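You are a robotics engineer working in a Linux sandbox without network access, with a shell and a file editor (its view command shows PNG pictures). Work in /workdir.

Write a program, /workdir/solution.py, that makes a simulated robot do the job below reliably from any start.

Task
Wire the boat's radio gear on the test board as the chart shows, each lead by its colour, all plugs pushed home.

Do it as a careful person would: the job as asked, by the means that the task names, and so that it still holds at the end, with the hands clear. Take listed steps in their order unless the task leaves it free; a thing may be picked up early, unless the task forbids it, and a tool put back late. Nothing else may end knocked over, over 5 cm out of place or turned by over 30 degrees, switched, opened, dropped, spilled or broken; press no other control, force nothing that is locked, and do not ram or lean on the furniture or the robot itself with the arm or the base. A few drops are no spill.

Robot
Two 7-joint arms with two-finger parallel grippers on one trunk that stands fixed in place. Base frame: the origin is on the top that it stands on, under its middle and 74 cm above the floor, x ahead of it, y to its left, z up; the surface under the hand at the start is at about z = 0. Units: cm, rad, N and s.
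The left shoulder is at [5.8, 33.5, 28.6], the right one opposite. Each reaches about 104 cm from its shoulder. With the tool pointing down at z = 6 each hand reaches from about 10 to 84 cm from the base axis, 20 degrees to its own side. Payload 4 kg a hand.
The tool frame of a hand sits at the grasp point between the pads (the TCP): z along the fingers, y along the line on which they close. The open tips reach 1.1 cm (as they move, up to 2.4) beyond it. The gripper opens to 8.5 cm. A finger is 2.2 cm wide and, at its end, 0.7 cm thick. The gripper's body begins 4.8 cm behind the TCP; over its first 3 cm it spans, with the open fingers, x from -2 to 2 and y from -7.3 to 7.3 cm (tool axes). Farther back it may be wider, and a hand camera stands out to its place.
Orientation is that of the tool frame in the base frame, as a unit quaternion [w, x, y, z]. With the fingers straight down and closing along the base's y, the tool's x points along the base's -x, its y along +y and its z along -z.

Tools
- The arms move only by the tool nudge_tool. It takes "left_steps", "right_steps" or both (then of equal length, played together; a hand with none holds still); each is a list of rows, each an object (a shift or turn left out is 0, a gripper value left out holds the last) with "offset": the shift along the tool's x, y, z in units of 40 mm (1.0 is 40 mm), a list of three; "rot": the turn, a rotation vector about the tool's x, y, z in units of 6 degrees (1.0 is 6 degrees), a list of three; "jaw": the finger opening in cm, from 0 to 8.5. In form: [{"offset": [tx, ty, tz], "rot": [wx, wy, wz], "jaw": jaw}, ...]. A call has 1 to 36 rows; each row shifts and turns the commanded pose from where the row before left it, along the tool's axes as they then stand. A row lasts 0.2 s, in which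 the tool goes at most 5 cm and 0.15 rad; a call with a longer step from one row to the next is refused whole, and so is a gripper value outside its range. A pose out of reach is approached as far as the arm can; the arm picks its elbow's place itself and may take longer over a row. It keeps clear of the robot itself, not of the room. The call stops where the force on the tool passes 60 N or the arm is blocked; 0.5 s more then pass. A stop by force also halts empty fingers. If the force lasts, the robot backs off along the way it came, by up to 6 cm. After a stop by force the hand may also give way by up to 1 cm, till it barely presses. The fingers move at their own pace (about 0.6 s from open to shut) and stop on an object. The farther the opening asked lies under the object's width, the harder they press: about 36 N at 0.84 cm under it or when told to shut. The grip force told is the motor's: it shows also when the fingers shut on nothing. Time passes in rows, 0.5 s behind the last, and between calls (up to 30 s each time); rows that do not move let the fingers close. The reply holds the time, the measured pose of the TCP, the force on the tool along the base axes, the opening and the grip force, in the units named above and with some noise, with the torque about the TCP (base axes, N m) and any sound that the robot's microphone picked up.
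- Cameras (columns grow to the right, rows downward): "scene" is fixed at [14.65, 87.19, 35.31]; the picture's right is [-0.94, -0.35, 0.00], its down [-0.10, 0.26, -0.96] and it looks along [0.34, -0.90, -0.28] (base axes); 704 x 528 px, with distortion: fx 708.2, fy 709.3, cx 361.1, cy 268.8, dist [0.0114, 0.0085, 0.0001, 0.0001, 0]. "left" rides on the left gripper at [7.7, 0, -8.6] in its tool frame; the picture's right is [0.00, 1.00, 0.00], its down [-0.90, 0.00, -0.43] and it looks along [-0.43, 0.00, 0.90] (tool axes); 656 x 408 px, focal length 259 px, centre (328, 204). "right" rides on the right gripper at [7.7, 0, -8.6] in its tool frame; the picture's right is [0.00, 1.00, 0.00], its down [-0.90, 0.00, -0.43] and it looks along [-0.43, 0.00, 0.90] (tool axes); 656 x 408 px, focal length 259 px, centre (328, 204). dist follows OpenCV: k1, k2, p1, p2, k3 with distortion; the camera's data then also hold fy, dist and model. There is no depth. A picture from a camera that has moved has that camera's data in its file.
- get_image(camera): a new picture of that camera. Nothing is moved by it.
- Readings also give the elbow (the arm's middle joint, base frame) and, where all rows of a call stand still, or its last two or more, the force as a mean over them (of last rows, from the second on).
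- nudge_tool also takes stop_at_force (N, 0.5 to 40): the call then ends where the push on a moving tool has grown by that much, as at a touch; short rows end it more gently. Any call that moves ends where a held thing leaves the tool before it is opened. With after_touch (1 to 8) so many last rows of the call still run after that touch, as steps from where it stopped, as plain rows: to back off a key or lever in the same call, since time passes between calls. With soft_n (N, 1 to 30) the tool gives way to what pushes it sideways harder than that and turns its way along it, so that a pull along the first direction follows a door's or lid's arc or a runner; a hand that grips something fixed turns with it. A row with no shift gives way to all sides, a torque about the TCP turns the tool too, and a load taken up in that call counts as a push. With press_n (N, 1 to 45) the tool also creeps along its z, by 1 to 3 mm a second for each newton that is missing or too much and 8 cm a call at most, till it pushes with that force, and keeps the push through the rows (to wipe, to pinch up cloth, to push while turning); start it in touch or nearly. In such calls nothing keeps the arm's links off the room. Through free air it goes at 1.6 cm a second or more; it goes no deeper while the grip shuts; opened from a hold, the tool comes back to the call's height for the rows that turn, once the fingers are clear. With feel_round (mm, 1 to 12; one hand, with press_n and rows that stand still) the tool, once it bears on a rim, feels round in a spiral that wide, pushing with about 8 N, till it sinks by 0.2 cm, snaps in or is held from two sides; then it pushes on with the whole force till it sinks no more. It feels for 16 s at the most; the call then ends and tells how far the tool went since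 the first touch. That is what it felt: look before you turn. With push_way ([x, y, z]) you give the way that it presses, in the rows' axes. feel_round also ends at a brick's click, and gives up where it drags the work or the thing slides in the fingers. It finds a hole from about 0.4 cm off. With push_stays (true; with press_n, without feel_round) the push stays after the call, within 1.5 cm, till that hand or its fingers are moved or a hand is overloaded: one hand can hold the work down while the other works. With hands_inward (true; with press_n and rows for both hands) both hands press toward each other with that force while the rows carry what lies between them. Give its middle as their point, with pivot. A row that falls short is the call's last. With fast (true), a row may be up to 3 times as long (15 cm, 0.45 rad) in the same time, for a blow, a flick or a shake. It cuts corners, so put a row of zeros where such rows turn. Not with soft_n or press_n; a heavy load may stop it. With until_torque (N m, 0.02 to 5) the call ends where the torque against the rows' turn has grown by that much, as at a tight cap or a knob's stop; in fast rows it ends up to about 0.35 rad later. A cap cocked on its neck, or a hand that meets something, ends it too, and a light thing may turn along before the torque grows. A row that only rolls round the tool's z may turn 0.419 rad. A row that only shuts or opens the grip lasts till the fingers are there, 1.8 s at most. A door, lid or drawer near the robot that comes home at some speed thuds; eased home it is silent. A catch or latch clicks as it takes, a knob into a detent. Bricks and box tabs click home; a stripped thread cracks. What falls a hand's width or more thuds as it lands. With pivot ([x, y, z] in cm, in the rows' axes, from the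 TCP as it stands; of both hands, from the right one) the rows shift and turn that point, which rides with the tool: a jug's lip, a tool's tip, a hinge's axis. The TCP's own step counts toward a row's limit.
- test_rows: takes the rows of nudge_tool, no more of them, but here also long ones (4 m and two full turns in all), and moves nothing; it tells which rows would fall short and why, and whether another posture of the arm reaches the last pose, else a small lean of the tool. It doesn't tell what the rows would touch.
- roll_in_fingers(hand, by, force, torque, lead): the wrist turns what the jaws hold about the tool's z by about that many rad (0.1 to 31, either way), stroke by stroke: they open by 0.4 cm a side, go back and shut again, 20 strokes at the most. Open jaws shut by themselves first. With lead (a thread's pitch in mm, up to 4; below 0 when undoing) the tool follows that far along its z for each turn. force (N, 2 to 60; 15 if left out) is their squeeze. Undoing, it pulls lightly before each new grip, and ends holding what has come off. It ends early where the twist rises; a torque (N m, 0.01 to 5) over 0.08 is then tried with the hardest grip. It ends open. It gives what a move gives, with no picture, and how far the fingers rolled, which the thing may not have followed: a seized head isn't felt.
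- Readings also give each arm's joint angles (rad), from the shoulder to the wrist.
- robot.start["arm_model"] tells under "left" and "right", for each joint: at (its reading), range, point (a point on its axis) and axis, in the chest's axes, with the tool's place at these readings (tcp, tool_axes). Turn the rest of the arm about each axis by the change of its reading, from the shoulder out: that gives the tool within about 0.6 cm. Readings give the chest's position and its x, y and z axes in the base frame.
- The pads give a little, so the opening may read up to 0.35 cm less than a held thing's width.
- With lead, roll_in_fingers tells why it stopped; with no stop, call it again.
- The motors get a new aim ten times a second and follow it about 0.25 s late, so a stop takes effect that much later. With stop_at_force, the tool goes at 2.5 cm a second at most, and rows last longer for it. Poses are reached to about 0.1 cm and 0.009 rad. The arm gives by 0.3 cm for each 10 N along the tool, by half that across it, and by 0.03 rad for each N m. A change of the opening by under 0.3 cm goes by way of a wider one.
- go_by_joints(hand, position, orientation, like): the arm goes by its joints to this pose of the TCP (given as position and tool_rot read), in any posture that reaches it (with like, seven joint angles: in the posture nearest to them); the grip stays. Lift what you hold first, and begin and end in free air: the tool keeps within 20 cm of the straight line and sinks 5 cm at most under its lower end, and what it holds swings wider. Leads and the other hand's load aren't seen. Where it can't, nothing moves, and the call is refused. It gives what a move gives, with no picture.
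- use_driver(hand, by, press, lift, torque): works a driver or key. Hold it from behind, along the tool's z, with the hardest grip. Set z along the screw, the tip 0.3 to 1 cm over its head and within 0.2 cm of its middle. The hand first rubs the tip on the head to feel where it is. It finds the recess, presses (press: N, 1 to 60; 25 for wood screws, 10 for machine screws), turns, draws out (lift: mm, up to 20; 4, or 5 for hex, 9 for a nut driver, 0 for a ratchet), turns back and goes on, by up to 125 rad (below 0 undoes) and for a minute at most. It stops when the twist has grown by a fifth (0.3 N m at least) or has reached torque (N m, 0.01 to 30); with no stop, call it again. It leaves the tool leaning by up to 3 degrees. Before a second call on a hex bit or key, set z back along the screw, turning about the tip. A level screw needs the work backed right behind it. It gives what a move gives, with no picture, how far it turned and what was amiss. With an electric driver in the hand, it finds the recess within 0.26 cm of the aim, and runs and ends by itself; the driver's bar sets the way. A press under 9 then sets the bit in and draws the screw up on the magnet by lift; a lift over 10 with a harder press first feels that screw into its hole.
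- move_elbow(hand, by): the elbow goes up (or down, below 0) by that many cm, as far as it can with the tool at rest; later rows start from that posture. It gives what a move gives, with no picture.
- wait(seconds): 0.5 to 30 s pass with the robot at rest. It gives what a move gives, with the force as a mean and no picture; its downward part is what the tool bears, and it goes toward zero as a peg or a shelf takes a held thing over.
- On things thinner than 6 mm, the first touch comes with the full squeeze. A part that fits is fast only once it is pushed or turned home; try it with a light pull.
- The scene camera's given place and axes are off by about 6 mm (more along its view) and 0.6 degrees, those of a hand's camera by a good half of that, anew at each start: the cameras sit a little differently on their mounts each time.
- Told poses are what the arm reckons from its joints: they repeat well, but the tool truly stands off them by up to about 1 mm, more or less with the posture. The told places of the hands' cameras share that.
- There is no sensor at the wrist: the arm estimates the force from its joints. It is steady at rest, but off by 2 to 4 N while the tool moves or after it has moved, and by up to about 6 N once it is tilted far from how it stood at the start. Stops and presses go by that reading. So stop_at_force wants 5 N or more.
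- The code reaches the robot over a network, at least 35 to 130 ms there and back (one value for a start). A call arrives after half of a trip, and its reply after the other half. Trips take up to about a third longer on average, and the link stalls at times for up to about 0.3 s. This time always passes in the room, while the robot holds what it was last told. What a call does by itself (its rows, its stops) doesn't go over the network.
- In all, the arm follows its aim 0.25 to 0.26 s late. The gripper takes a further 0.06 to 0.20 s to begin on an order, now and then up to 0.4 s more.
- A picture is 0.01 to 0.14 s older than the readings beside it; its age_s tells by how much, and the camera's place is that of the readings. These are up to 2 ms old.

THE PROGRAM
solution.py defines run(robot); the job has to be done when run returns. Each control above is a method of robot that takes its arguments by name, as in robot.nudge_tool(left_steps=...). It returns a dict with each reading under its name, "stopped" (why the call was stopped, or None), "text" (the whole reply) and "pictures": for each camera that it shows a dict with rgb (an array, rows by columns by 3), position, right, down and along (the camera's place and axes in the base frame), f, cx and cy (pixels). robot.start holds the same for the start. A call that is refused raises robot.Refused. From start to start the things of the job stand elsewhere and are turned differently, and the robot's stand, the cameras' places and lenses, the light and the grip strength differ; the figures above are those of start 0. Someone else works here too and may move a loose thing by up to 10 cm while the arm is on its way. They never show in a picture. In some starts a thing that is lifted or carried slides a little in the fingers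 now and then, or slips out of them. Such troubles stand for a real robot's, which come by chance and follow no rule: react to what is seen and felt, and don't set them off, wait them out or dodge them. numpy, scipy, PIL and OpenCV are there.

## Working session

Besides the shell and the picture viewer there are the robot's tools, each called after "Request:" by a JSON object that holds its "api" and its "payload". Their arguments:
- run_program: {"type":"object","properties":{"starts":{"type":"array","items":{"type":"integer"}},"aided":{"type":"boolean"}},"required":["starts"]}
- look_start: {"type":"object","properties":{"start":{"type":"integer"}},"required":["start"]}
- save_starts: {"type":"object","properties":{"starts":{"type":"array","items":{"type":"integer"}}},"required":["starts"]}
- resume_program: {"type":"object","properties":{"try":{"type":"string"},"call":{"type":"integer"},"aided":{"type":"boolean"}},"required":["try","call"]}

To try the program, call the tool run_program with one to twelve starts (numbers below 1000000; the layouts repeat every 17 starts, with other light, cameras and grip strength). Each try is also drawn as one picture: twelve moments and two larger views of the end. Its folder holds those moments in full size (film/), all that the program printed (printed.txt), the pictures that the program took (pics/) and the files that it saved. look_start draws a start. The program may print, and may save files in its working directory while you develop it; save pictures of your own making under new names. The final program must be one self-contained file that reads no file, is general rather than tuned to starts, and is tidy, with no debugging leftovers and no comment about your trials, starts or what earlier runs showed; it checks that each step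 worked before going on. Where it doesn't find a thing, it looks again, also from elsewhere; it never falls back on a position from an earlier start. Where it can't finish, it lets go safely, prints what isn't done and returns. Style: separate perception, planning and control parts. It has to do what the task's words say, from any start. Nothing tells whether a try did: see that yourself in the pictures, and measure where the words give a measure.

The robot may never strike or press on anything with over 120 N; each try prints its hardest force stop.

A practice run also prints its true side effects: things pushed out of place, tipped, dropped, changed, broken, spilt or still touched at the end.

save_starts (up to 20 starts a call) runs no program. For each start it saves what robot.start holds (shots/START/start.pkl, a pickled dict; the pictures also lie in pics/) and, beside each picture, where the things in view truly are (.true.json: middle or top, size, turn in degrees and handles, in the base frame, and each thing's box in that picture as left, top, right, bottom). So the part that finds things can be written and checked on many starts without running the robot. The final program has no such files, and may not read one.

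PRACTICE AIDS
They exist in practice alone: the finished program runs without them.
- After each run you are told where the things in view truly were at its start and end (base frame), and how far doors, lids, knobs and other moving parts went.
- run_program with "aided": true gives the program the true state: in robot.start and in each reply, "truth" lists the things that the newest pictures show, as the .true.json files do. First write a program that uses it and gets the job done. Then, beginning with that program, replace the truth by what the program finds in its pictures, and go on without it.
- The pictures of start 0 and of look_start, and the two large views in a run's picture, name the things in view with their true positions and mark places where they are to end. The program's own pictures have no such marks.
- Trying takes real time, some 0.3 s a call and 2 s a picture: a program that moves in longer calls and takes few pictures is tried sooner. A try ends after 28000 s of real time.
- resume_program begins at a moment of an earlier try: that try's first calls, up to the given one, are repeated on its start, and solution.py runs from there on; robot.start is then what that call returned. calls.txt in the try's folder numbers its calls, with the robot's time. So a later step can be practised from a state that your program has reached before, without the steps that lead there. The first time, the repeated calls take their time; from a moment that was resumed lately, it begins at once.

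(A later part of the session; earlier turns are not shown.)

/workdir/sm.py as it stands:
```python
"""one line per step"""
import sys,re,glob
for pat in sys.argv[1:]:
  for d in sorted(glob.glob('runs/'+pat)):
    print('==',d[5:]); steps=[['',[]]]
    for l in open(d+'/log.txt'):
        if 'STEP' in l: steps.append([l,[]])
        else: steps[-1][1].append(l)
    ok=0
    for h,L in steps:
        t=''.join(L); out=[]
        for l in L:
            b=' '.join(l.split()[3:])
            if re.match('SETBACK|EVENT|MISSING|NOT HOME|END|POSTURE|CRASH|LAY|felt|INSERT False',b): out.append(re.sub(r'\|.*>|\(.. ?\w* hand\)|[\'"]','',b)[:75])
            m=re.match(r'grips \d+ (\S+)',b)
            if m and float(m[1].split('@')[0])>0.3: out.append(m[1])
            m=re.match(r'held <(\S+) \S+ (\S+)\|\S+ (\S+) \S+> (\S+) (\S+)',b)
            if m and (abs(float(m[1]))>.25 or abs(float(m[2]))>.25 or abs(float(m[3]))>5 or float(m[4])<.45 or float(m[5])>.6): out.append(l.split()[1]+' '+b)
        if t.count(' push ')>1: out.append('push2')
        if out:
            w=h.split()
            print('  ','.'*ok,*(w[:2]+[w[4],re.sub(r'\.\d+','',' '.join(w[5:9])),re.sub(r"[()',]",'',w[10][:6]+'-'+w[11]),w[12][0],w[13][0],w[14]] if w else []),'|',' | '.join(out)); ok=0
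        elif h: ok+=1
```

```bash
cd /workdir; python3 sm.py '009*'
```

```text
== 009_start11
   ... c112 v36 yellow <34 22 0|42 -7 CONT-MOTOR l F 0 | MISSING 3 4
    c140 v45 blue <25 -17 1|27 3 RECE-CH1 l F 0 | MISSING 2 5
    c168 v54 blue <30 -24 1|-52 -2 SERV-IN l F 0 | MISSING 1 6
    c196 v63 red <29 10 0|12 -3 BATT-OUT l F 0 | 1.60@2.6/1.4/z2.6/r0.0 | LAY <31.47 25.05 1.07
   . c239 v75 red <30 14 1|-63 -27 CONT-BATT r F 0 | 1.34@2.6/1.4/z2.6/r0.0 | LAY <31.47 20.05 0.80
    c258 v80 red <31 22 0|23 -3 CONT-BATT r F 0 | 1.29@-2.7/1.4/z2.5/r4.8 | LAY <32.97 18.55 0.80
    c277 v85 red <33 18 1|-1 -16 CONT-BATT l F 0 | END real 694.31 cpu 24.74
== 009_start12
   ..... c158 v50 white <31 -6 0|25 5 CONT-SIGNAL l F 0 | 0.85@-0.8/2.2/z2.5/r3.6 | v54 held <0.27 -0.05 0.14|-0.1 -1.2 0.1> 0.68 0.56
    c182 v57 blue <37 -26 0|-21 5 RECE-CH1 l F 0 | EVENT left left hand out of reach, approached as far as the arm can: row 2 
    c206 v64 blue <34 -34 0|-49 4 SERV-IN r F 0 | END real 483.43 cpu 17.38
== 009_start13
    c38 v15 yellow <38 23 0|-25 7 CONT-MOTOR r F 0 | EVENT right right hand out of reach, approached as far as the arm can: row 
   .. c110 v36 red <38 -0 0|-17 -4 CONT-BATT r F 0 | 1.05@1.2/2.2/z2.5/r0.0 | LAY <34.93 10.06 0.80
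    c129 v41 red <35 6 1|2 -1 CONT-BATT r F 0 | 1.08@-0.3/1.9/z3.3/r0.0 | LAY <36.41 20.57 1.07 | EVENT right stopped in row 7 : the held thing left the tool; the commanded  | SETBACK stopped in row 7 : the held thing left the tool; the commanded pose
    c147 v46 red <37 5 0|-2 -9 CONT-BATT r F 0 | 1.75@-7.3/1.4/z2.5/r9.5 | EVENT right heard: thud | LAY <36.41 20.57 1.91
   .. c214 v65 blue <30 -15 0|50 -8 RECE-CH1 l F 0 | v69 held <0.01 -0.03 -0.02|0.2 -7.7 -0.1> 1.00 0.70
   . c262 v79 white <27 -10 0|-42 1 RECE-CH2 l F 0 | END real 635.51 cpu 21.48
== 009_start14
   ... c112 v36 yellow <39 24 0|24 0 MOTO-IN l F 0 | MISSING 2 4
    c140 v45 blue <37 -21 0|1 -3 SERV-IN r F 0 | MISSING 1 5
    c168 v54 blue <36 -12 0|1 -3 RECE-CH1 l F 0 | MISSING 0 6 | MISSING 0 6 | MISSING 0 6
    c204 v67 red <37 6 0|-17 -8 BATT-OUT l F 0 | 1.34@2.6/1.4/z2.6/r0.0 | LAY <36.49 25.05 0.80 | EVENT left stopped in row 8 : the held thing left the tool; the commanded p | SETBACK stopped in row 8 : the held thing left the tool; the commanded pose
    c222 v72 red <37 8 0|-11 0 BATT-OUT l F 0 | 1.64@0.1/1.9/z2.6/r0.0 | SETBACK stopped in row 11 : the force on the tool changed by as much as was
    c236 v77 red <37 8 0|-11 -1 BATT-OUT l F 0 | 1.47@0.1/1.9/z2.6/r0.0 | SETBACK stopped in row 11 : the force on the tool changed by as much as was
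    c250 v82 red <36 5 0|19 10 CONT-BATT l F 0 | 1.49@-2.7/1.4/z2.5/r4.0 | LAY <36.50 18.55 0.80
   . c293 v94 red <40 10 0|-35 -12 CONT-BATT r F 0 | SETBACK the plug is no longer where it was seen
    c303 v98 red <40 10 0|-35 -13 CONT-BATT r F 0 | 4.35@-2.7/1.4/z2.6/r5.9 | SETBACK stopped in row 11 : the force on the tool changed by as much as was
    c317 v103 red <41 11 0|-23 -12 CONT-BATT r F 0 | SETBACK there is no room for the fingers
    c329 v108 red <41 11 0|-22 -14 CONT-BATT l F 0 | 2.00@-9.3/1.4/z2.8/r11.2 | EVENT left heard: pop | LAY <29.02 8.04 2.17 | EVENT left heard: pop
    c350 v113 red <30 21 0|75 -4 CONT-BATT r F 0 | NOT HOME (BATTERY, OUT) | NOT HOME (CONTROLLER, SIGNAL)
    c384 v124 red <33 6 0|-36 1 BATT-OUT l F 0 | MISSING 0 7 | MISSING 0 7 | MISSING 0 7 | MISSING 0 7 | MISSING 0 7 | MISSING 0 7 | NOT HOME (CONTROLLER, SIGNAL) | END real 945.88 cpu 37.82
== 009_start15
    c40 v15 yellow <38 32 0|3 -5 CONT-MOTOR l F 0 | felt 0 <-0.20 0.13 0.34 | push2
   ...... c211 v64 blue <33 -12 0|20 4 RECE-CH1 l F 0 | END real 554.37 cpu 17.80
== 009_start16
   .... c136 v43 yellow <30 22 0|0 3 CONT-MOTOR r F 0 | v47 held <0.11 0.07 0.12|0.5 6.8 -0.2> 0.94 0.62
    c160 v50 yellow <34 16 0|53 -8 MOTO-IN r F 0 | SETBACK the plug is no longer where it was seen | MISSING 2 5
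    c174 v56 yellow <34 16 0|53 -7 MOTO-IN r F 0 | SETBACK the plug is no longer where it was seen | MISSING 2 5
    c188 v62 blue <36 -17 0|-34 3 RECE-CH1 l F 0 | MISSING 1 6
    c216 v71 blue <31 -24 0|-59 -2 SERV-IN l F 0 | v75 held <-0.02 0.05 -0.06|-0.0 -8.5 -0.1> 0.98 0.77
    c240 v78 yellow <34 16 0|52 -5 MOTO-IN r F 0 | SETBACK the plug is no longer where it was seen
    c250 v82 yellow <34 16 0|52 -7 MOTO-IN r F 0 | SETBACK the plug is no longer where it was seen | MISSING 0 7
    c264 v88 yellow <34 16 1|53 2 MOTO-IN r F 0 | 1.34@2.6/1.4/z2.6/r0.0 | LAY <36.50 2.07 0.80
    c283 v93 yellow <33 4 0|-41 7 MOTO-IN r F 0 | SETBACK the fingers did not close on the plug
    c299 v98 yellow <33 4 0|-41 6 MOTO-IN r F 0 | SETBACK the fingers did not close on the plug
    c315 v103 yellow <33 4 0|-41 5 MOTO-IN r F 0 | LAY <36.50 2.07 0.83
    c334 v108 yellow <32 3 1|-48 -9 MOTO-IN r F 0 | SETBACK the fingers did not close on the plug
    c350 v113 yellow <32 3 1|-46 -10 MOTO-IN r F 0 | LAY <36.50 2.07 1.00
    c369 v118 yellow <32 3 0|-45 6 MOTO-IN r F 0 | LAY <36.50 2.07 0.82 | END real 846.70 cpu 33.00
== 009_start18
   ..... c158 v50 red <36 8 1|-37 -14 CONT-BATT r F 0 | 1.34@2.6/1.4/z2.5/r0.0 | LAY <36.39 20.01 0.80 | EVENT right stopped in row 8 : the held thing left the tool; the commanded  | SETBACK stopped in row 8 : the held thing left the tool; the commanded pose
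   .. c224 v69 blue <35 -11 1|28 6 RECE-CH1 l F 0 | END real 552.56 cpu 19.57
== 009_start23
   ..... c158 v50 yellow <25 13 0|109 -8 MOTO-IN l F 12 | 1.30@-0.3/2.2/z3.1/r0.0 | v54 held <0.26 -0.04 0.14|0.1 -7.5 -0.0> 0.96 0.68
   . c206 v64 blue <20 -26 0|-79 -3 SERV-IN l F 0 | END real 498.07 cpu 17.84
== 009_start25
   ....... c206 v64 blue <29 -10 0|57 5 RECE-CH1 l F 0 | END real 510.35 cpu 18.47
== 009_start26
   ...... c182 v57 blue <29 -28 0|4 4 RECE-CH1 l F 0 | EVENT left left hand out of reach, approached as far as the arm can: row 4 
    c206 v64 blue <30 -36 0|-53 8 SERV-IN l F 0 | EVENT left left hand out of reach, approached as far as the arm can: row 11 | EVENT left left hand out of reach, approached as far as the arm can: row 1  | LAY <32.97 -29.81 0.80
    c228 v70 blue <33 -29 0|-25 5 SERV-IN l F 0 | EVENT left left hand out of reach, approached as far as the arm can: row 3  | END real 594.61 cpu 19.66
```

```bash
cd /workdir && wc -l src/*.py && cat src/1_basics.py src/5_plan.py
```

```text
  137 src/1_basics.py
  168 src/2_view.py
   69 src/3_chart.py
  215 src/4_plugs.py
  191 src/5_plan.py
  116 src/6_arm.py
  327 src/7_job.py
 1223 total
"""Wire the boat's radio gear on the test board as the chart shows.

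The hand cameras read the chart, find the sockets and measure each plug.  One hand at a time
takes a plug from above and pushes it into its socket until it snaps.
Lengths are in cm, angles in degrees and forces in N.
"""
import functools
import itertools
from dataclasses import dataclass

import cv2
import numpy as np
from scipy import ndimage
from scipy.optimize import least_squares
from scipy.spatial.transform import Rotation

# ======================================================================================
# Sizes of the gear and of the robot
# ======================================================================================

COLOURS = ("red", "yellow", "white", "blue")
BLACK, SHADE, GREEN, VISIBLE = 4, 5, 6, 7       # further layers of a picture's colour map

# A plug's frame is in the middle of its body, with x along the pin.
BODY = np.array([1.3, 0.7, 0.7])                # half sizes
BODY_ROUNDING = 0.17
BOOT_END = -2.3
PIN_LENGTH = {"red": 0.95, "yellow": 0.95, "white": 1.4, "blue": 1.4}
CORD_LENGTH = {"red": 28.0, "yellow": 28.0, "white": 30.0, "blue": 28.0}

# The board's frame is on the table under the motor's socket, with x into the sockets.
SOCKET_HEIGHT = 3.0
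BOARD_TOP = 1.5
BOARD_ENDS = (-29.0, 34.5)
UNIT_TOP = 4.85
BATTERY_MIDDLE = 26.0
SOCKETS = {                                     # place along the board, radius of the hole
    ("BATTERY", "OUT"): (23.0, 0.3),
    ("CONTROLLER", "BATT"): (15.0, 0.3),
    ("CONTROLLER", "MOTOR"): (11.5, 0.3),
    ("CONTROLLER", "SIGNAL"): (8.0, 0.2),
    ("MOTOR", "IN"): (0.0, 0.3),
    ("RECEIVER", "CH1"): (-7.7, 0.2),
    ("RECEIVER", "CH2"): (-11.0, 0.2),
    ("RECEIVER", "CH3"): (-14.3, 0.2),
    ("SERVO", "IN"): (-21.8, 0.2),
}

# A hand's frame is at the TCP, with x ahead and z up when the fingers point down.
HAND_TO_TOOL = np.diag([-1.0, 1.0, -1.0])
CAMERA_ON_HAND = np.array([-7.7, 0.0, 8.6])
CAMERA_AXIS = np.array([0.43, 0.0, -0.903])
WRIST_ON_HAND = np.array([0.0, 0.0, 31.0])
FINGER_REACH = 2.35                             # beyond the TCP, when nearly shut
FINGER_HALF_WIDTH = 1.1
JAW_WIDE, JAW_AJAR, JAW_SHUT = 8.5, 2.2, 0.0


# ======================================================================================
# Geometry
# ======================================================================================

@dataclass(frozen=True, eq=False)
class Pose:
    """A frame: its origin and its axes (as columns) in the parent frame."""
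    place: np.ndarray
    axes: np.ndarray

    def __call__(self, points):
        return self.place + np.asarray(points, float) @ self.axes.T

    def __matmul__(self, other):
        return Pose(self(other.place), self.axes @ other.axes)

    def local(self, points):
        return (np.asarray(points, float) - self.place) @ self.axes

    def inverse(self):
        return Pose(-self.place @ self.axes, self.axes.T)

    def shifted(self, by):
        return Pose(self.place + by, self.axes)

    def at_height(self, z):
        return self.shifted([0, 0, z - self.place[2]])

    @property
    def angles(self):
        """Yaw, pitch (nose up) and roll."""
        return Rotation.from_matrix(self.axes).as_euler("ZYX", degrees=True) * [1, -1, 1]


def pose(place=(0, 0, 0), yaw=0.0, pitch=0.0, roll=0.0):
    turn = Rotation.from_euler("ZYX", [yaw, -pitch, roll], degrees=True)
    return Pose(np.array(place, float), turn.as_matrix())


def small_move(values):
    """The pose made of a shift and a rotation vector (rad)."""
    return Pose(np.array(values[:3], float), Rotation.from_rotvec(values[3:6]).as_matrix())


def unit(vectors):
    return vectors / (np.linalg.norm(vectors, axis=-1, keepdims=True) + 1e-9)


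def ramp(values, low, high):
    return np.clip((values - low) / (high - low), 0, 1)


def lattice(xs, ys, zs):
    return np.stack(np.meshgrid(xs, ys, zs, indexing="ij"), axis=-1).astype(float)


def wrapped(angle, middle=0.0):
    return (angle - middle + 180) % 360 - 180 + middle


@dataclass(frozen=True, eq=False)
class Plug:
    colour: str
    pose: Pose

    @property
    def tip(self):
        return self.pose([BODY[0] + PIN_LENGTH[self.colour], 0, 0])


def socket_mouth(socket):
    return np.array([0.0, SOCKETS[socket][0], SOCKET_HEIGHT])


def seat_pose(board, socket):
    """The pose of a plug that is home in this socket."""
    return board @ pose(socket_mouth(socket) - [BODY[0], 0, 0])


# ======================================================================================
# Planning: which plug next
# ======================================================================================

def cord_line(one, other, length):
    """A guess, seen from above, of how a cord of this length lies between two plug poses."""
    t = np.linspace(0, 1, 40)[:, None]
    for bulge in np.arange(2.0, 24.0):
        a, b, c, d = (one([BOOT_END, 0, 0]), one([BOOT_END - bulge, 0, 0]),
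                      other([BOOT_END - bulge, 0, 0]), other([BOOT_END, 0, 0]))
        line = (1 - t) ** 3 * a + 3 * t * (1 - t) ** 2 * b + 3 * t ** 2 * (1 - t) * c + t ** 3 * d
        if np.linalg.norm(np.diff(line, axis=0), axis=1).sum() > length:
            break
    return line[:, :2]


def trailing_pose(loose, seat, length):
    """A guess of where a lead's loose end is dragged when its other end goes to a seat."""
    anchor, tail = seat([BOOT_END - 3, 0, 0]), loose([BOOT_END, 0, 0])
    away = (tail - anchor) * [1, 1, 0]
    excess = np.linalg.norm(away) - 0.8 * length
    if excess < 0:
        return loose
    yaw = loose.angles[0]
    yaw += wrapped(np.degrees(np.arctan2(away[1], away[0])) - yaw) * min(excess / 5, 1)
    return pose(tail - unit(away) * excess, yaw) @ pose([-BOOT_END, 0, 0])


@dataclass(frozen=True, eq=False)
class Stage:
    """A lead on its way to being wired: what it lays over others, and the steps that may follow."""
    seats: tuple
    cord: np.ndarray
    steps: tuple                                # of (plug, socket, cost, next stage)


def burial(plug, seats, cord):
    """How badly seated plugs and their cord would lie in the way of taking a loose plug."""
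    middle = plug.pose.place
    cost = ramp(np.linalg.norm(cord - middle[:2], axis=1).min(initial=9), 3.5, 1.5)
    for seat in seats:
        x, y, _ = seat.local(middle)
        cost += 3 * ramp(x, -7.5, -4.5) * ramp(abs(y), 3.6, 2.6)
    return cost


def lead_stages(colour, plugs, free, seats, board):
    """All ways to bring a lead's loose plugs to its free sockets."""
    length, steps = CORD_LENGTH[colour], []
    for plug, socket in itertools.product(plugs, free):
        seat = seat_pose(board, socket)
        others = [each for each in plugs if each is not plug]
        still_free = [each for each in free if each != socket]
        trailing, cost = [], 0.0
        for other, last in zip(others, still_free):
            trailing.append(Plug(colour, trailing_pose(other.pose, seat, length)))
            lie = (plug.pose([BOOT_END, 0, 0]) - other.pose([BOOT_END, 0, 0])) @ board.axes[:, 1]
            crossed = lie * (SOCKETS[socket][0] - SOCKETS[last][0]) < 0
            cost = 1.2 * crossed + 0.04 * np.linalg.norm(trailing[0].pose.place - other.pose.place)
            cost += burial(trailing[0], [seat], cord_line(seat, trailing[0].pose, length)[:14])
        steps.append((plug, socket, cost, lead_stages(colour, trailing, still_free, seats + (seat,), board)))
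    ends = list(seats) + [plug.pose for plug in plugs]
    cord = cord_line(*ends[:2], length) if seats and len(ends) > 1 else np.empty((0, 2))
    return Stage(seats, cord, tuple(steps))


def next_step(stages, setbacks):
    """The (plug, socket) that begins the order in which the fewest plugs get buried."""
    @functools.cache
    def buried(plug, stage):
        return burial(plug, stage.seats, stage.cord)

    @functools.cache
    def best(state):
        options = []
        for index, stage in enumerate(state):
            others = state[:index] + state[index + 1:]
            half_done = sum(len(other.seats) == 1 for other in others)
            for plug, socket, cost, after in stage.steps:
                cost += 0.03 * half_done + sum(buried(plug, other) for other in others)
                if state == stages:
                    cost += setbacks(plug)
                options.append((cost + best(state[:index] + (after,) + state[index + 1:])[0], plug, socket))
        return min(options, key=lambda option: option[0], default=(0.0, None, None))

    note("order cost", best(stages)[0])  # DEV
    return best(stages)[1:]


# ======================================================================================
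# Planning: how to take a plug and where to lay it down
# ======================================================================================

FIRM_HOLDS = (-0.3, 0.05, -0.8)                 # places along a plug where it can be held to push it
LOOSE_HOLDS = (-1.7, 1.2, -2.7, 2.6)            # places that serve only to draw it into the open
GRIP_DEPTHS = (0.55, 0.2)                       # of the finger tips under the plug's axis


@dataclass(frozen=True, eq=False)
class Grip:
    hand: Pose
    along: float                                # where it holds the lead, from the plug's middle
    opening: float
    retreat: float                              # how far to draw the plug back before lifting it

    @property
    def firm(self):
        return self.along in FIRM_HOLDS


def grip_pose(spot, reverse, lean, depth=GRIP_DEPTHS[0]):
    """The hand's pose for holding a spot of a lead by its sides, with the finger tips off the table."""
    yaw, pitch, _ = spot.angles
    pitch = 0 if abs(pitch) < 2.5 else np.clip(pitch, -25, 20)
    hand = pose(spot.place, yaw, pitch) @ pose(yaw=180 * reverse, pitch=lean) @ pose([0, 0, FINGER_REACH - depth])
    lowest = hand(lattice((-FINGER_HALF_WIDTH, FINGER_HALF_WIDTH), [0], [-FINGER_REACH]))[..., 2].min()
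    return hand.shifted([0, 0, max(0.0, 0.12 - lowest)])


def hits_gear(hand, opening, board, seats):
    """Whether the fingers would meet the board, its units or a plug that is seated in them."""
    across = np.outer((-1, 1), opening / 2 + np.array([0, 0.6, 1.3])).ravel()
    fingers = hand(lattice((-FINGER_HALF_WIDTH, 0, FINGER_HALF_WIDTH), across,
                           np.arange(-FINGER_REACH, 3, 0.6)).reshape(-1, 3))
    x, y, z = board.local(fingers).T
    if np.any((x > -0.15) & (y > BOARD_ENDS[0]) & (y < BOARD_ENDS[1]) & (z < UNIT_TOP)):
        return True
    return any((abs(seat.local(fingers) + [0.5, 0, 0]) < [1.85, 0.75, 0.8]).all(axis=1).any() for seat in seats)


def crowding(hand, opening, points):
    """How much clutter the fingers would trap between them, press down or push aside."""
    x, y, z = hand.local(points).T
    over_tips, outward = z + FINGER_REACH + 0.25, abs(y) - opening / 2
    harm = np.select([outward < 0.45, outward < 0.8, (outward < 1.4) & (over_tips > 0.9)], [1, 0.5, 0.15])
    return 0.05 * harm[(over_tips > 0) & (abs(x) < FINGER_HALF_WIDTH + 0.1)].sum()


def plan_grips(plug, reverse, lean, clutter, board, seats):
    """Ways to take a plug, each with its cost.

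    Where something lies over or against the plug, the cheapest way holds its boot or cord instead,
    so that it can be drawn out and laid in the open.
    """
    points, layers = clutter
    coloured = layers == COLOURS.index(plug.colour)
    trail = follow_cord(plug, points[coloured])
    x, y, z = plug.pose.local(points).T
    own = (coloured | (layers == BLACK)) & (x > BOOT_END - 0.6) & (x < 1.7) & (abs(y) < 1.1) & (z < 1.6)
    own |= (x > 1) & (x < 3) & (abs(y) < 0.4) & (z < 0.5)
    for spot in trail:
        own |= coloured & (abs(spot.local(points)) < [0.9, 0.55, 1.5]).all(axis=1)
    overhead = x[~own & (abs(y) < 1) & (z > 0) & (x < 3.2)]

    spots = [(along, plug.pose @ pose([along, 0, 0])) for along in FIRM_HOLDS + LOOSE_HOLDS]
    spots += [(BOOT_END - k, trail[k]) for k in range(2, len(trail) - 1)]
    options = []
    for along, spot in spots:
        on_body = abs(along) < BODY[0] + FINGER_HALF_WIDTH
        for depth, opening in itertools.product(GRIP_DEPTHS, (JAW_AJAR, 1.9)) if on_body else [(0.8, 1.4)]:
            hand = grip_pose(spot, reverse, lean, depth)
            if hits_gear(hand, opening, board, seats):
                continue
            retreat = 3.8 - overhead[overhead > along].min(initial=3.8)
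            while retreat > 0 and hits_gear(hand.shifted(-retreat * spot.axes[:, 0] * [1, 1, 0]), opening, board, seats):
                retreat -= 0.5
            cost = crowding(hand, opening, points[~own]) + 0.1 * abs(along - FIRM_HOLDS[0])
            cost += 0.1 * (along != FIRM_HOLDS[0]) + 0.8 * (along not in FIRM_HOLDS)
            cost += 0.25 * (depth == GRIP_DEPTHS[1]) + 0.15 * (opening != JAW_AJAR)
            options.append((cost, Grip(hand, along, opening, max(retreat, 0))))
    note("   grips", len(trail), *["%.2f@%.1f/%.1f/z%.1f/r%.1f" % (c, g.along, g.opening, g.hand.place[2], g.retreat) for c, g in sorted(options, key=lambda o: o[0])[:2] + options[:1]])  # DEV
    return options


def resting_spots(colour, socket, anchor, clutter, shunned, board):
    """Poses on the table where a plug may be laid down facing the board, the best first."""
    points, layers = clutter
    others = points[layers != COLOURS.index(colour)]
    if anchor:
        others = np.vstack([others, anchor(lattice(np.arange(-9, 2), [0], [0]).reshape(-1, 3))])
    options = []
    for x, y in itertools.product(np.arange(-20, -5, 1.5), np.arange(-15, 15.1, 1.5)):
        spot = board @ pose([x, SOCKETS[socket][0] + y, BODY[2]])
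        span = np.linalg.norm(spot([BOOT_END, 0, 0]) - anchor([BOOT_END, 0, 0])) if anchor else 0
        room = np.linalg.norm(spot.local(others)[:, :2] + [0.7, 0], axis=1).min(initial=4.5)
        cost = -room + 0.05 * abs(y) + 0.08 * abs(x + 8) + 0.5 * max(0, span - 0.7 * CORD_LENGTH[colour])
        cost += sum(np.linalg.norm(spot.place - place) < 3 for place in shunned)
        options.append((cost, spot))
    return [spot for _, spot in sorted(options, key=lambda option: option[0])]
```

```bash
cd /workdir && cat src/6_arm.py src/7_job.py
```

```text
# ======================================================================================
# Control: one arm
# ======================================================================================

class Setback(Exception):
    """A step did not work out; the job goes on from a fresh look."""


class Arm:
    """Moves one hand, and keeps its commanded pose, its readings and its camera's calibration."""

    EASY_POSTURE = [-0.9, 0.33, -1.45, 1.73, 0.34, 1.38, 2.52]      # elbow up and a little outward
    WRIST_RANGE = (26.5, 71.5)                                      # distance from the shoulder

    def __init__(self, robot, name):
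        self.robot, self.name = robot, name
        self.side = 1 if name == "left" else -1
        start = robot.start
        chest = Pose(np.array(start["chest position"]), np.transpose(start["chest axes"]))
        self.shoulder = chest(start["arm_model"][name]["point"][1])
        self.reply = start
        self.aim = self.hand
        self.snaps = 0                          # heard so far
        self.mount = pose()
        self.board = None                       # the board's pose as this arm reckons it

    def reading(self, what):
        return self.reply[f"{self.name}_{what}"]

    @property
    def hand(self):
        w, x, y, z = self.reading("tool_rot")
        return Pose(np.array(self.reading("position"), float),
                    Rotation.from_quat([x, y, z, w]).as_matrix() @ HAND_TO_TOOL)

    def look(self):
        picture = self.robot.get_image(camera=self.name)["pictures"][self.name]
        record_view(self)  # DEV
        return View(picture, self.hand, self.mount)

    def yaw_of(self, hand):
        """A hand pose's yaw, counted the way round that this arm's last joint can turn."""
        return wrapped(hand.angles[0], 70 * self.side)

    def strain(self, hand):
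        """Below 0 where a hand pose is within the arm's reach and twist."""
        wrist = hand(WRIST_ON_HAND) - self.shoulder
        distance = np.linalg.norm(wrist)
        twist = self.side * (np.degrees(np.arctan2(wrist[1], wrist[0])) - self.yaw_of(hand))
        return max(self.WRIST_RANGE[0] - distance, distance - self.WRIST_RANGE[1], (twist - 35) / 5)

    def _rows(self, path, pace):
        rows, last = [], self.aim
        for goal in path:
            begin = np.concatenate([last.place, [self.yaw_of(last)], last.angles[1:]])
            change = np.concatenate([goal.place, [self.yaw_of(goal)], goal.angles[1:]]) - begin
            count = int(np.ceil(max(np.linalg.norm(change[:3]) / pace, np.linalg.norm(change[3:]) / 6.5) - 1e-3))
            for k in range(1, count + 1):
                values = begin + change * k / count
                hand = pose(values[:3], *values[3:])
                step = last.inverse() @ hand
                turn = Rotation.from_matrix(step.axes).as_rotvec(degrees=True)
                rows.append({"offset": (HAND_TO_TOOL @ step.place / 4).tolist(),
                             "rot": (HAND_TO_TOOL @ turn / 6).tolist()})
                last = hand
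        return rows

    def _nudge(self, rows, **options):
        """Play rows; tells whether they all ran."""
        self.reply = self.robot.nudge_tool(**{f"{self.name}_steps": rows}, **options)
        self.snaps += "snap" in str(self.reply.get("heard"))
        complete = not self.reply["stopped"] and "out of reach" not in self.reply["text"]
        if not complete:
            self.aim = self.hand
        return complete

    def try_move(self, *path, pace=4.0, jaw=None, settle=0, **options):
        """Go through these hand poses at so many cm a row; tells whether the hand got there."""
        rows = self._rows(path, pace) + [{} for _ in range(settle)] or [{}]
        if jaw is not None:
            rows[0]["jaw"] = jaw
        self.aim = path[-1]
        arrived = all(self._nudge(rows[k:k + 36], **options) for k in range(0, len(rows), 36))
        error = self.aim.inverse() @ self.hand
        if settle and (np.linalg.norm(error.place) > 0.14 or abs(error.angles).max() > 0.7):
            self.aim = self.hand
        return arrived

    def move(self, *path, **options):
        if not self.try_move(*path, **options):
            raise Setback(self.reply["stopped"] or "a pose was out of reach")

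    def set_jaw(self, opening):
        self._nudge([{"jaw": opening}, {}, {}])

    def feel_ahead(self, way, force):
        """Push along a base direction, feeling round for a hole."""
        self._nudge([{}, {}, {}], press_n=force, feel_round=4, push_way=(HAND_TO_TOOL @ (way @ self.aim.axes)).tolist())
        self.aim = self.hand

    def ease_posture(self):
        """Bring the elbow up and unwind the wrist, if the joints have strayed."""
        joints = self.reading("joint angles")
        if joints[1] > 0 and abs(joints[0]) < 2 and abs(joints[4]) < 1.3 and joints[6] > 1:
            return
        easy = pose([38, 26 * self.side, 32])
        self.try_move(self.aim.at_height(32), easy, settle=1)
        try:
            self.reply = self.robot.go_by_joints(hand=self.name, position=easy.place.tolist(),
                                                 orientation=[0, 0, 1, 0], like=self.EASY_POSTURE)
            self.aim = self.hand
        except self.robot.Refused:
            note("POSTURE refused", self.name)  # DEV
            return


# ======================================================================================
# Control: the job
# ======================================================================================

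CARRY_HEIGHT = 7.2                              # of the TCP: the fingers pass over seated plugs
HOVER_HEIGHT = 8.0
STAND_OFF = 2.7                                 # of a plug from its seat, when both are looked at
OVERSHOOT = 1.5                                 # aimed beyond a seat, so that the force ends the push
MOST_ROUNDS = 18
OUTLOOKS = (                                    # the hands' (back, aside, height), and how far over the board to search
    ((7, 12, 30), -0.3), ((4, 19, 26), -0.3), ((11, 14, 33), -0.3),
    ((1, 15, 27), -0.3), ((-1, 12, 33), 8.0), ((5, 26, 34), -0.3))


class Job:
    def __init__(self, robot):
        self.robot = robot
        self.arms = [Arm(robot, "left"), Arm(robot, "right")]
        self.board = None
        self.wiring = {}                        # socket: colour of its lead
        self.seated = set()
        self.tries = []                         # (plug, grip) of each step so far
        self.survey_views = []
        self.loose = []

    # ---- getting ready

    def make_room_for(self, arm):
        for other in self.arms:
            if other is not arm:
                other.move(other.aim.at_height(max(other.aim.place[2], 18)), pose([38, 46 * other.side, 30], 25 * other.side, -10))

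    def find_board(self):
        for x, y in ((33, 26), (26, 20), (38, 36), (33, 8)):
            for arm in self.arms:
                self.make_room_for(arm)
                arm.try_move(pose([x, y * arm.side, 24]), jaw=JAW_WIDE, settle=2)
                self.board = rough_board(arm.look())
                note("rough", self.board)  # DEV
                if self.board:
                    return
        raise Setback("the test board was not found")

    def calibrate(self, arm):
        """Show the arm's camera the sockets from several sides."""
        self.make_room_for(arm)
        views = []
        for distance in (17.5, 16.5, 19.5):
            for along, yaw, pitch in ((16, 0, 12), (14, 35, 5), (8, 0, -8), (2, -30, 5), (0, 0, 18), (-7, 20, 12)):
                hand = self.board @ pose([0, along * arm.side, SOCKET_HEIGHT], yaw * arm.side, pitch)
                arm.try_move(hand @ pose(-CAMERA_ON_HAND - distance * CAMERA_AXIS), jaw=JAW_WIDE, settle=3)
                views.append(arm.look())
            result = calibrate(views, self.board)
            if result:
                arm.mount, arm.board = result
                self.board = pose(arm.board.place * [1, 1, 0], arm.board.angles[0])
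                return
        raise Setback("the sockets were not found")

    def read_chart(self):
        for outlook, arm in itertools.product(((-2, 6, 38), (3, 1, 35), (3, 11, 35), (-7, 6, 41)), self.arms[::-1]):
            self.make_room_for(arm)
            arm.try_move(self.board @ pose(outlook, 0, 38), jaw=JAW_WIDE, settle=2)
            self.wiring = read_chart(arm.look(), self.board) or {}
            note("chart", np.array(SCORES.pop("chart")).T)  # DEV
            if self.wiring:
                return
        raise Setback("the chart could not be read")

    # ---- looking

    def seats(self, colour=None):
        return tuple(seat_pose(self.board, socket) for socket, wanted in self.wiring.items()
                     if socket in self.seated and colour in (None, wanted))

    def raise_hands(self, back=7, aside=12, height=30):
        for arm in sorted(self.arms, key=lambda each: each.aim.place[1] * each.side):
            arm.ease_posture()
            arm.try_move(arm.aim.at_height(max(arm.aim.place[2], 14)),
                         self.board @ pose([-back, 2 + aside * arm.side, height], 0, -15), jaw=JAW_WIDE, settle=2)

    def survey(self):
        """Look over the table with both hands, from more places if need be, and list the loose plugs."""
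        self.loose = []
        for count, (outlook, depth) in enumerate(OUTLOOKS):
            self.raise_hands(*outlook)
            views = [arm.look() for arm in self.arms]
            plugs = find_plugs(views, self.board, (-33, depth), (-42, 48), COLOURS, lenient=count in (3, 5))
            note_plugs("survey", plugs)  # DEV
            loose = []
            for colour in COLOURS:
                seats = self.seats(colour)
                loose += [plug for plug in plugs if plug.colour == colour and
                          all(np.linalg.norm(seat.local(plug.pose.place)) > 1.5 for seat in seats)][:2 - len(seats)]
            if len(loose) > len(self.loose):
                self.loose, self.survey_views = loose, views
            if len(self.loose) + len(self.seated) == len(self.wiring) or (self.loose and count):
                return
            note("MISSING", len(loose), len(self.seated))  # DEV

    def look_from(self, arm, eye):
        """A picture looking down from this place of the board's frame."""
        hands = [self.board @ pose(eye, yaw * arm.side, pitch) @ pose(-CAMERA_ON_HAND)
                 for pitch in ((-10, -20, -30, 5) if eye[0] < -7 else (-20, -30)) for yaw in (0, -35)]
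        arm.try_move(min(hands, key=lambda hand: max(arm.strain(hand), 0)), jaw=JAW_WIDE, settle=2)
        return arm.look()

    def side_views(self, arm, plug):
        """Two close pictures from above, from either side of a plug."""
        height = (19, 24, 21)[len(self.earlier_tries(plug)) % 3]
        level = pose(plug.pose.place, plug.pose.angles[0])
        eyes = [self.board.local(level([0, side * height / 3, 0])) for side in (arm.side, -arm.side)]
        back = max(0, *(x + 4 for x, _, _ in eyes))
        return [self.look_from(arm, [x - back, y, height]) for x, y, _ in eyes]

    def inspect(self):
        """Look closely along the sockets, and note which plugs are home."""
        for arm in sorted(self.arms, key=lambda each: each.aim.place[1] * each.side):
            self.make_room_for(arm)
            views = {along: self.look_from(arm, [-5, along, 21]) for along in ((20, 11) if arm.side > 0 else (-5, -16))}
            for socket, colour in self.wiring.items():
                if (SOCKETS[socket][0] - 4) * arm.side > 0:
                    near = [view for along, view in views.items() if abs(along - SOCKETS[socket][0]) < 7]
                    if is_home(colour, seat_pose(arm.board, socket), near):
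                        self.seated.add(socket)
                    else:
                        note("NOT HOME", socket)  # DEV
                        self.seated.discard(socket)

    def surroundings(self, plug, reach):
        x, y, _ = self.board.local(plug.pose.place)
        return (x - reach, min(x + reach, max(-0.3, x + 1))), (y - reach, y + reach)

    # ---- moving one plug

    def earlier_tries(self, plug):
        """The grips, if it came to one, of the tries that began with the plug about where it is now."""
        return [grip for earlier, grip in self.tries
                if earlier.colour == plug.colour and np.linalg.norm(earlier.pose.place - plug.pose.place) < 2]

    def choose_arm(self, arms, plug, socket):
        """The arm, whether it takes the plug from the pin's side, and how far it leans."""
        options = []
        for arm, reverse, lean in itertools.product(arms, (False, True), (0, 12, -15, -25, -35)):
            at_plug, at_socket = (arm.strain(grip_pose(spot @ pose([FIRM_HOLDS[0], 0, 0]), reverse, lean))
                                  for spot in (plug.pose, seat_pose(self.board, socket)))
            direct = not reverse and lean >= 0 and at_socket < 0
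            cost = max(at_plug, at_socket) / 2 if direct else 50 + at_plug / 2
            options.append((cost + 20 * reverse + abs(lean) + 100 * max(at_plug, 0), arm, reverse, lean))
        return min(options, key=lambda option: option[0])[1:]

    def measure(self, arm, plug, socket):
        """Measure a plug from close by, ending over it.  Gives the plug and the ways to take it."""
        again = bool(self.earlier_tries(plug))
        views = self.side_views(arm, plug)
        nearby = [each for each in find_plugs(views, self.board, *self.surroundings(plug, 4), [plug.colour], again)
                  if all(np.linalg.norm(seat.local(each.pose.place)) > 1 for seat in self.seats())]
        note_plugs("close", nearby)  # DEV
        if not nearby:
            raise Setback("the plug is no longer where it was seen")
        plug = min(nearby, key=lambda each: max(np.linalg.norm(each.pose.place - plug.pose.place), 1.5))
        _, reverse, lean = self.choose_arm([arm], plug, socket)
        hover = grip_pose(plug.pose, reverse, lean)
        arm.move(hover.at_height(max(HOVER_HEIGHT, hover.place[2] + 3)), settle=2)
        views.append(arm.look())
        if likeness(plug.colour, [plug.pose], views[-1:])[0] < 0.4 and not again:
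            raise Setback("the plug has moved")
        plug, _ = fit_plug(plug, views)
        SCORES[plug] = _; note_plugs("fine", [plug])  # DEV
        clutter = find_clutter(views, self.board, *self.surroundings(plug, 11), 0.15)
        return plug, plan_grips(plug, reverse, lean, clutter, arm.board, self.seats())

    def pick_up(self, arm, plug, grip):
        """Take a plug and lift it clear.  Gives its pose in the hand."""
        arm.move(grip.hand.at_height(arm.aim.place[2]), jaw=grip.opening, settle=3)
        arm.move(grip.hand, pace=0.5, stop_at_force=12)
        arm.set_jaw(JAW_SHUT)
        least, most = (1.1, 1.6) if grip.firm else (0.1, 2.0)
        if not least < arm.reading("grip_width") < most:
            raise Setback("the fingers did not close on the plug")
        held = arm.hand.inverse() @ plug.pose
        if grip.along > BOOT_END:
            held = pose(held.place * [1, 0, 1], 180 * round(held.angles[0] / 180), held.angles[1])
        path = [arm.aim]
        if grip.retreat:
            backward = -unit(arm.aim.axes[:, 0] * [1, 1, 0]) * np.sign(held.axes[0, 0])
            path.append(arm.aim.shifted(backward * grip.retreat + [0, 0, 0.3]))
        x, _, z = arm.board.local(Plug(plug.colour, path[-1] @ held).tip)
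        if x > -0.6 and z < UNIT_TOP:
            path.append(path[-1].shifted(-arm.board.axes[:, 0] * (x + 1)))
        arm.move(*path, path[-1].at_height(max(CARRY_HEIGHT, path[-1].place[2] + 1.5)), pace=1)
        return held

    def lay_down(self, arm, plug, held, socket):
        """Put the held plug on a free spot of the table, pointing at the board."""
        clutter = find_clutter(self.survey_views, self.board, (-25, -1), SOCKETS[socket][0] + np.array([-20, 20]), 0.25)
        ends = [*self.seats(plug.colour), *(each.pose for each in self.loose if each.colour == plug.colour and each is not plug)]
        shunned = [earlier.pose.place for earlier, _ in self.tries if earlier.colour == plug.colour] + [plug.pose.place]
        spots = resting_spots(plug.colour, socket, ends[0] if ends else None, clutter, shunned, self.board)
        hand = min((spot @ held.inverse() for spot in spots), key=lambda each: max(arm.strain(each), 0))
        hand = hand.at_height(max(hand.place[2], FINGER_REACH + 0.15) + 0.1)
        note("LAY", hand @ held)  # DEV
        height = max(CARRY_HEIGHT, arm.aim.place[2])
        arm.move(arm.aim.at_height(height), hand.at_height(height), pace=1.8)
        arm.try_move(hand, pace=0.5, stop_at_force=7)

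    def line_up(self, arm, colour, held, socket):
        """Bring the held plug before its socket and look at both.

        Gives the hand's pose that will have the plug home, or None if the plug sits badly in the fingers.
        """
        seat = seat_pose(arm.board, socket)
        before = seat @ pose([-STAND_OFF, 0, 0]) @ held.inverse()
        if abs(held.angles[0]) > 90 or before.angles[1] < -10 or arm.strain(seat @ held.inverse()) > 1:
            return None
        arm.move(before.at_height(arm.aim.place[2]), pace=1.8)
        arm.move(before, pace=1, settle=2)
        view = arm.look()
        note_held("front", arm, colour, held)  # DEV
        plug = measure_held(Plug(colour, arm.hand @ held), view)
        if plug is None:
            return None
        note_plugs("seen", [plug])  # DEV
        pixel = find_socket(view, arm.board, socket, 0.3)
        if pixel is not None:
            note("   socket", seat.local(view.on_level(pixel, seat.place[2])))  # DEV
            seat = seat @ pose(seat.local(view.on_level(pixel, seat.place[2])) * [0, 1, 0])
        home = seat @ plug.pose.inverse() @ arm.hand
        if home.angles[1] < -12 or seat.local(home([FINGER_HALF_WIDTH, 0, -FINGER_REACH]))[0] > BODY[0]:
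            return None
        return home

    def push_home(self, arm, colour, home):
        """Push the lined-up plug into its socket; tells whether it snapped home."""
        way, pin, snaps = arm.board.axes[:, 0], PIN_LENGTH[colour], arm.snaps

        def gap():
            return (home.place - arm.hand.place) @ way

        def push(force, line):
            beyond = (home.place - line.place) @ way + OVERSHOOT
            arm.try_move(line.shifted(way * beyond), pace=0.16, stop_at_force=force)
            note("   push", force, arm.snaps - snaps, home.inverse() @ arm.hand, arm.reading("wrist_force"))  # DEV

        arm.move(home.shifted(-way * STAND_OFF), home.shifted(-way * (pin + 0.4)), pace=0.5, settle=2)
        push(18, home)
        if arm.snaps == snaps and gap() > 0.65:
            arm.move(home.shifted(-way * (gap() + 0.3)), pace=0.5, settle=1)
            arm.feel_ahead(way, 9)
            note("   felt", arm.snaps - snaps, home.inverse() @ arm.hand)  # DEV
        if arm.snaps == snaps and gap() < pin - 0.15:
            push(30, arm.aim)
        done = arm.snaps > snaps and gap() < 0.4
        note("INSERT", done, gap())  # DEV
        arm.look(); note_plugs("pushed", [Plug(colour, arm.hand @ pose([0, 0, -1.8]))])  # DEV
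        arm.move(arm.hand if done else arm.hand.shifted(-way * (STAND_OFF - gap())), pace=0.5, settle=1)
        return done

    def let_go(self, arm):
        if arm.reading("grasp_force") > 3:
            arm.set_jaw(arm.reading("grip_width") + 0.8)
        arm.try_move(arm.aim.at_height(max(arm.aim.place[2], 11)), pace=1.5, settle=1)

    def connect(self, plug, socket):
        """Plug one end of a lead in, or else lay it where it is easier to take."""
        arm, grip = self.choose_arm(self.arms, plug, socket)[0], None
        note("STEP", plug.colour, plug.pose, socket, arm.name, *self.choose_arm(self.arms, plug, socket)[1:])  # DEV
        try:
            self.make_room_for(arm)
            measured, options = self.measure(arm, plug, socket)
            tried = [each.along for each in self.earlier_tries(plug) if each]
            options = [(cost + 0.6 * sum(abs(along - each.along) < 0.7 for along in tried) + max(arm.strain(each.hand), 0), each)
                       for cost, each in options]
            if not options:
                raise Setback("there is no room for the fingers")
            grip = min(options, key=lambda option: option[0])[1]
            held = self.pick_up(arm, measured, grip)
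            home = self.line_up(arm, plug.colour, held, socket) if grip.firm else None
            if home and self.push_home(arm, plug.colour, home):
                self.seated.add(socket)
            else:
                self.lay_down(arm, plug, held, socket)
        finally:
            self.tries.append((plug, grip))
            self.let_go(arm)

    # ---- the whole job

    def choose_step(self):
        stages = tuple(lead_stages(colour, [plug for plug in self.loose if plug.colour == colour],
                                   [socket for socket, wanted in self.wiring.items() if wanted == colour and socket not in self.seated],
                                   self.seats(colour), self.board) for colour in COLOURS)
        return next_step(stages, lambda plug: max(0, len(self.earlier_tries(plug)) - 1))

    def work(self):
        for arm in self.arms:
            arm.move(pose([40, 28 * arm.side, 31]))
        for arm in self.arms:
            arm.ease_posture()
        self.find_board()
        for arm in self.arms:
            self.calibrate(arm)
        self.read_chart()
        for _ in range(MOST_ROUNDS):
            try:
                self.survey()
                plug, socket = self.choose_step()
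                if plug:
                    self.connect(plug, socket)
                if not plug or len(self.seated) == len(self.wiring):
                    self.inspect()
                    if len(self.seated) == len(self.wiring):
                        break
            except Setback as setback:
                note("SETBACK", setback)  # DEV
        self.raise_hands()


def run(robot):
    job = Job(robot)
    try:
        job.work()
    except Setback as setback:
        print(f"Stopped: {setback}.")
    for socket, colour in job.wiring.items():
        if socket not in job.seated:
            print(f"Not done: the {colour} lead is not home in {' '.join(socket)}.")
```

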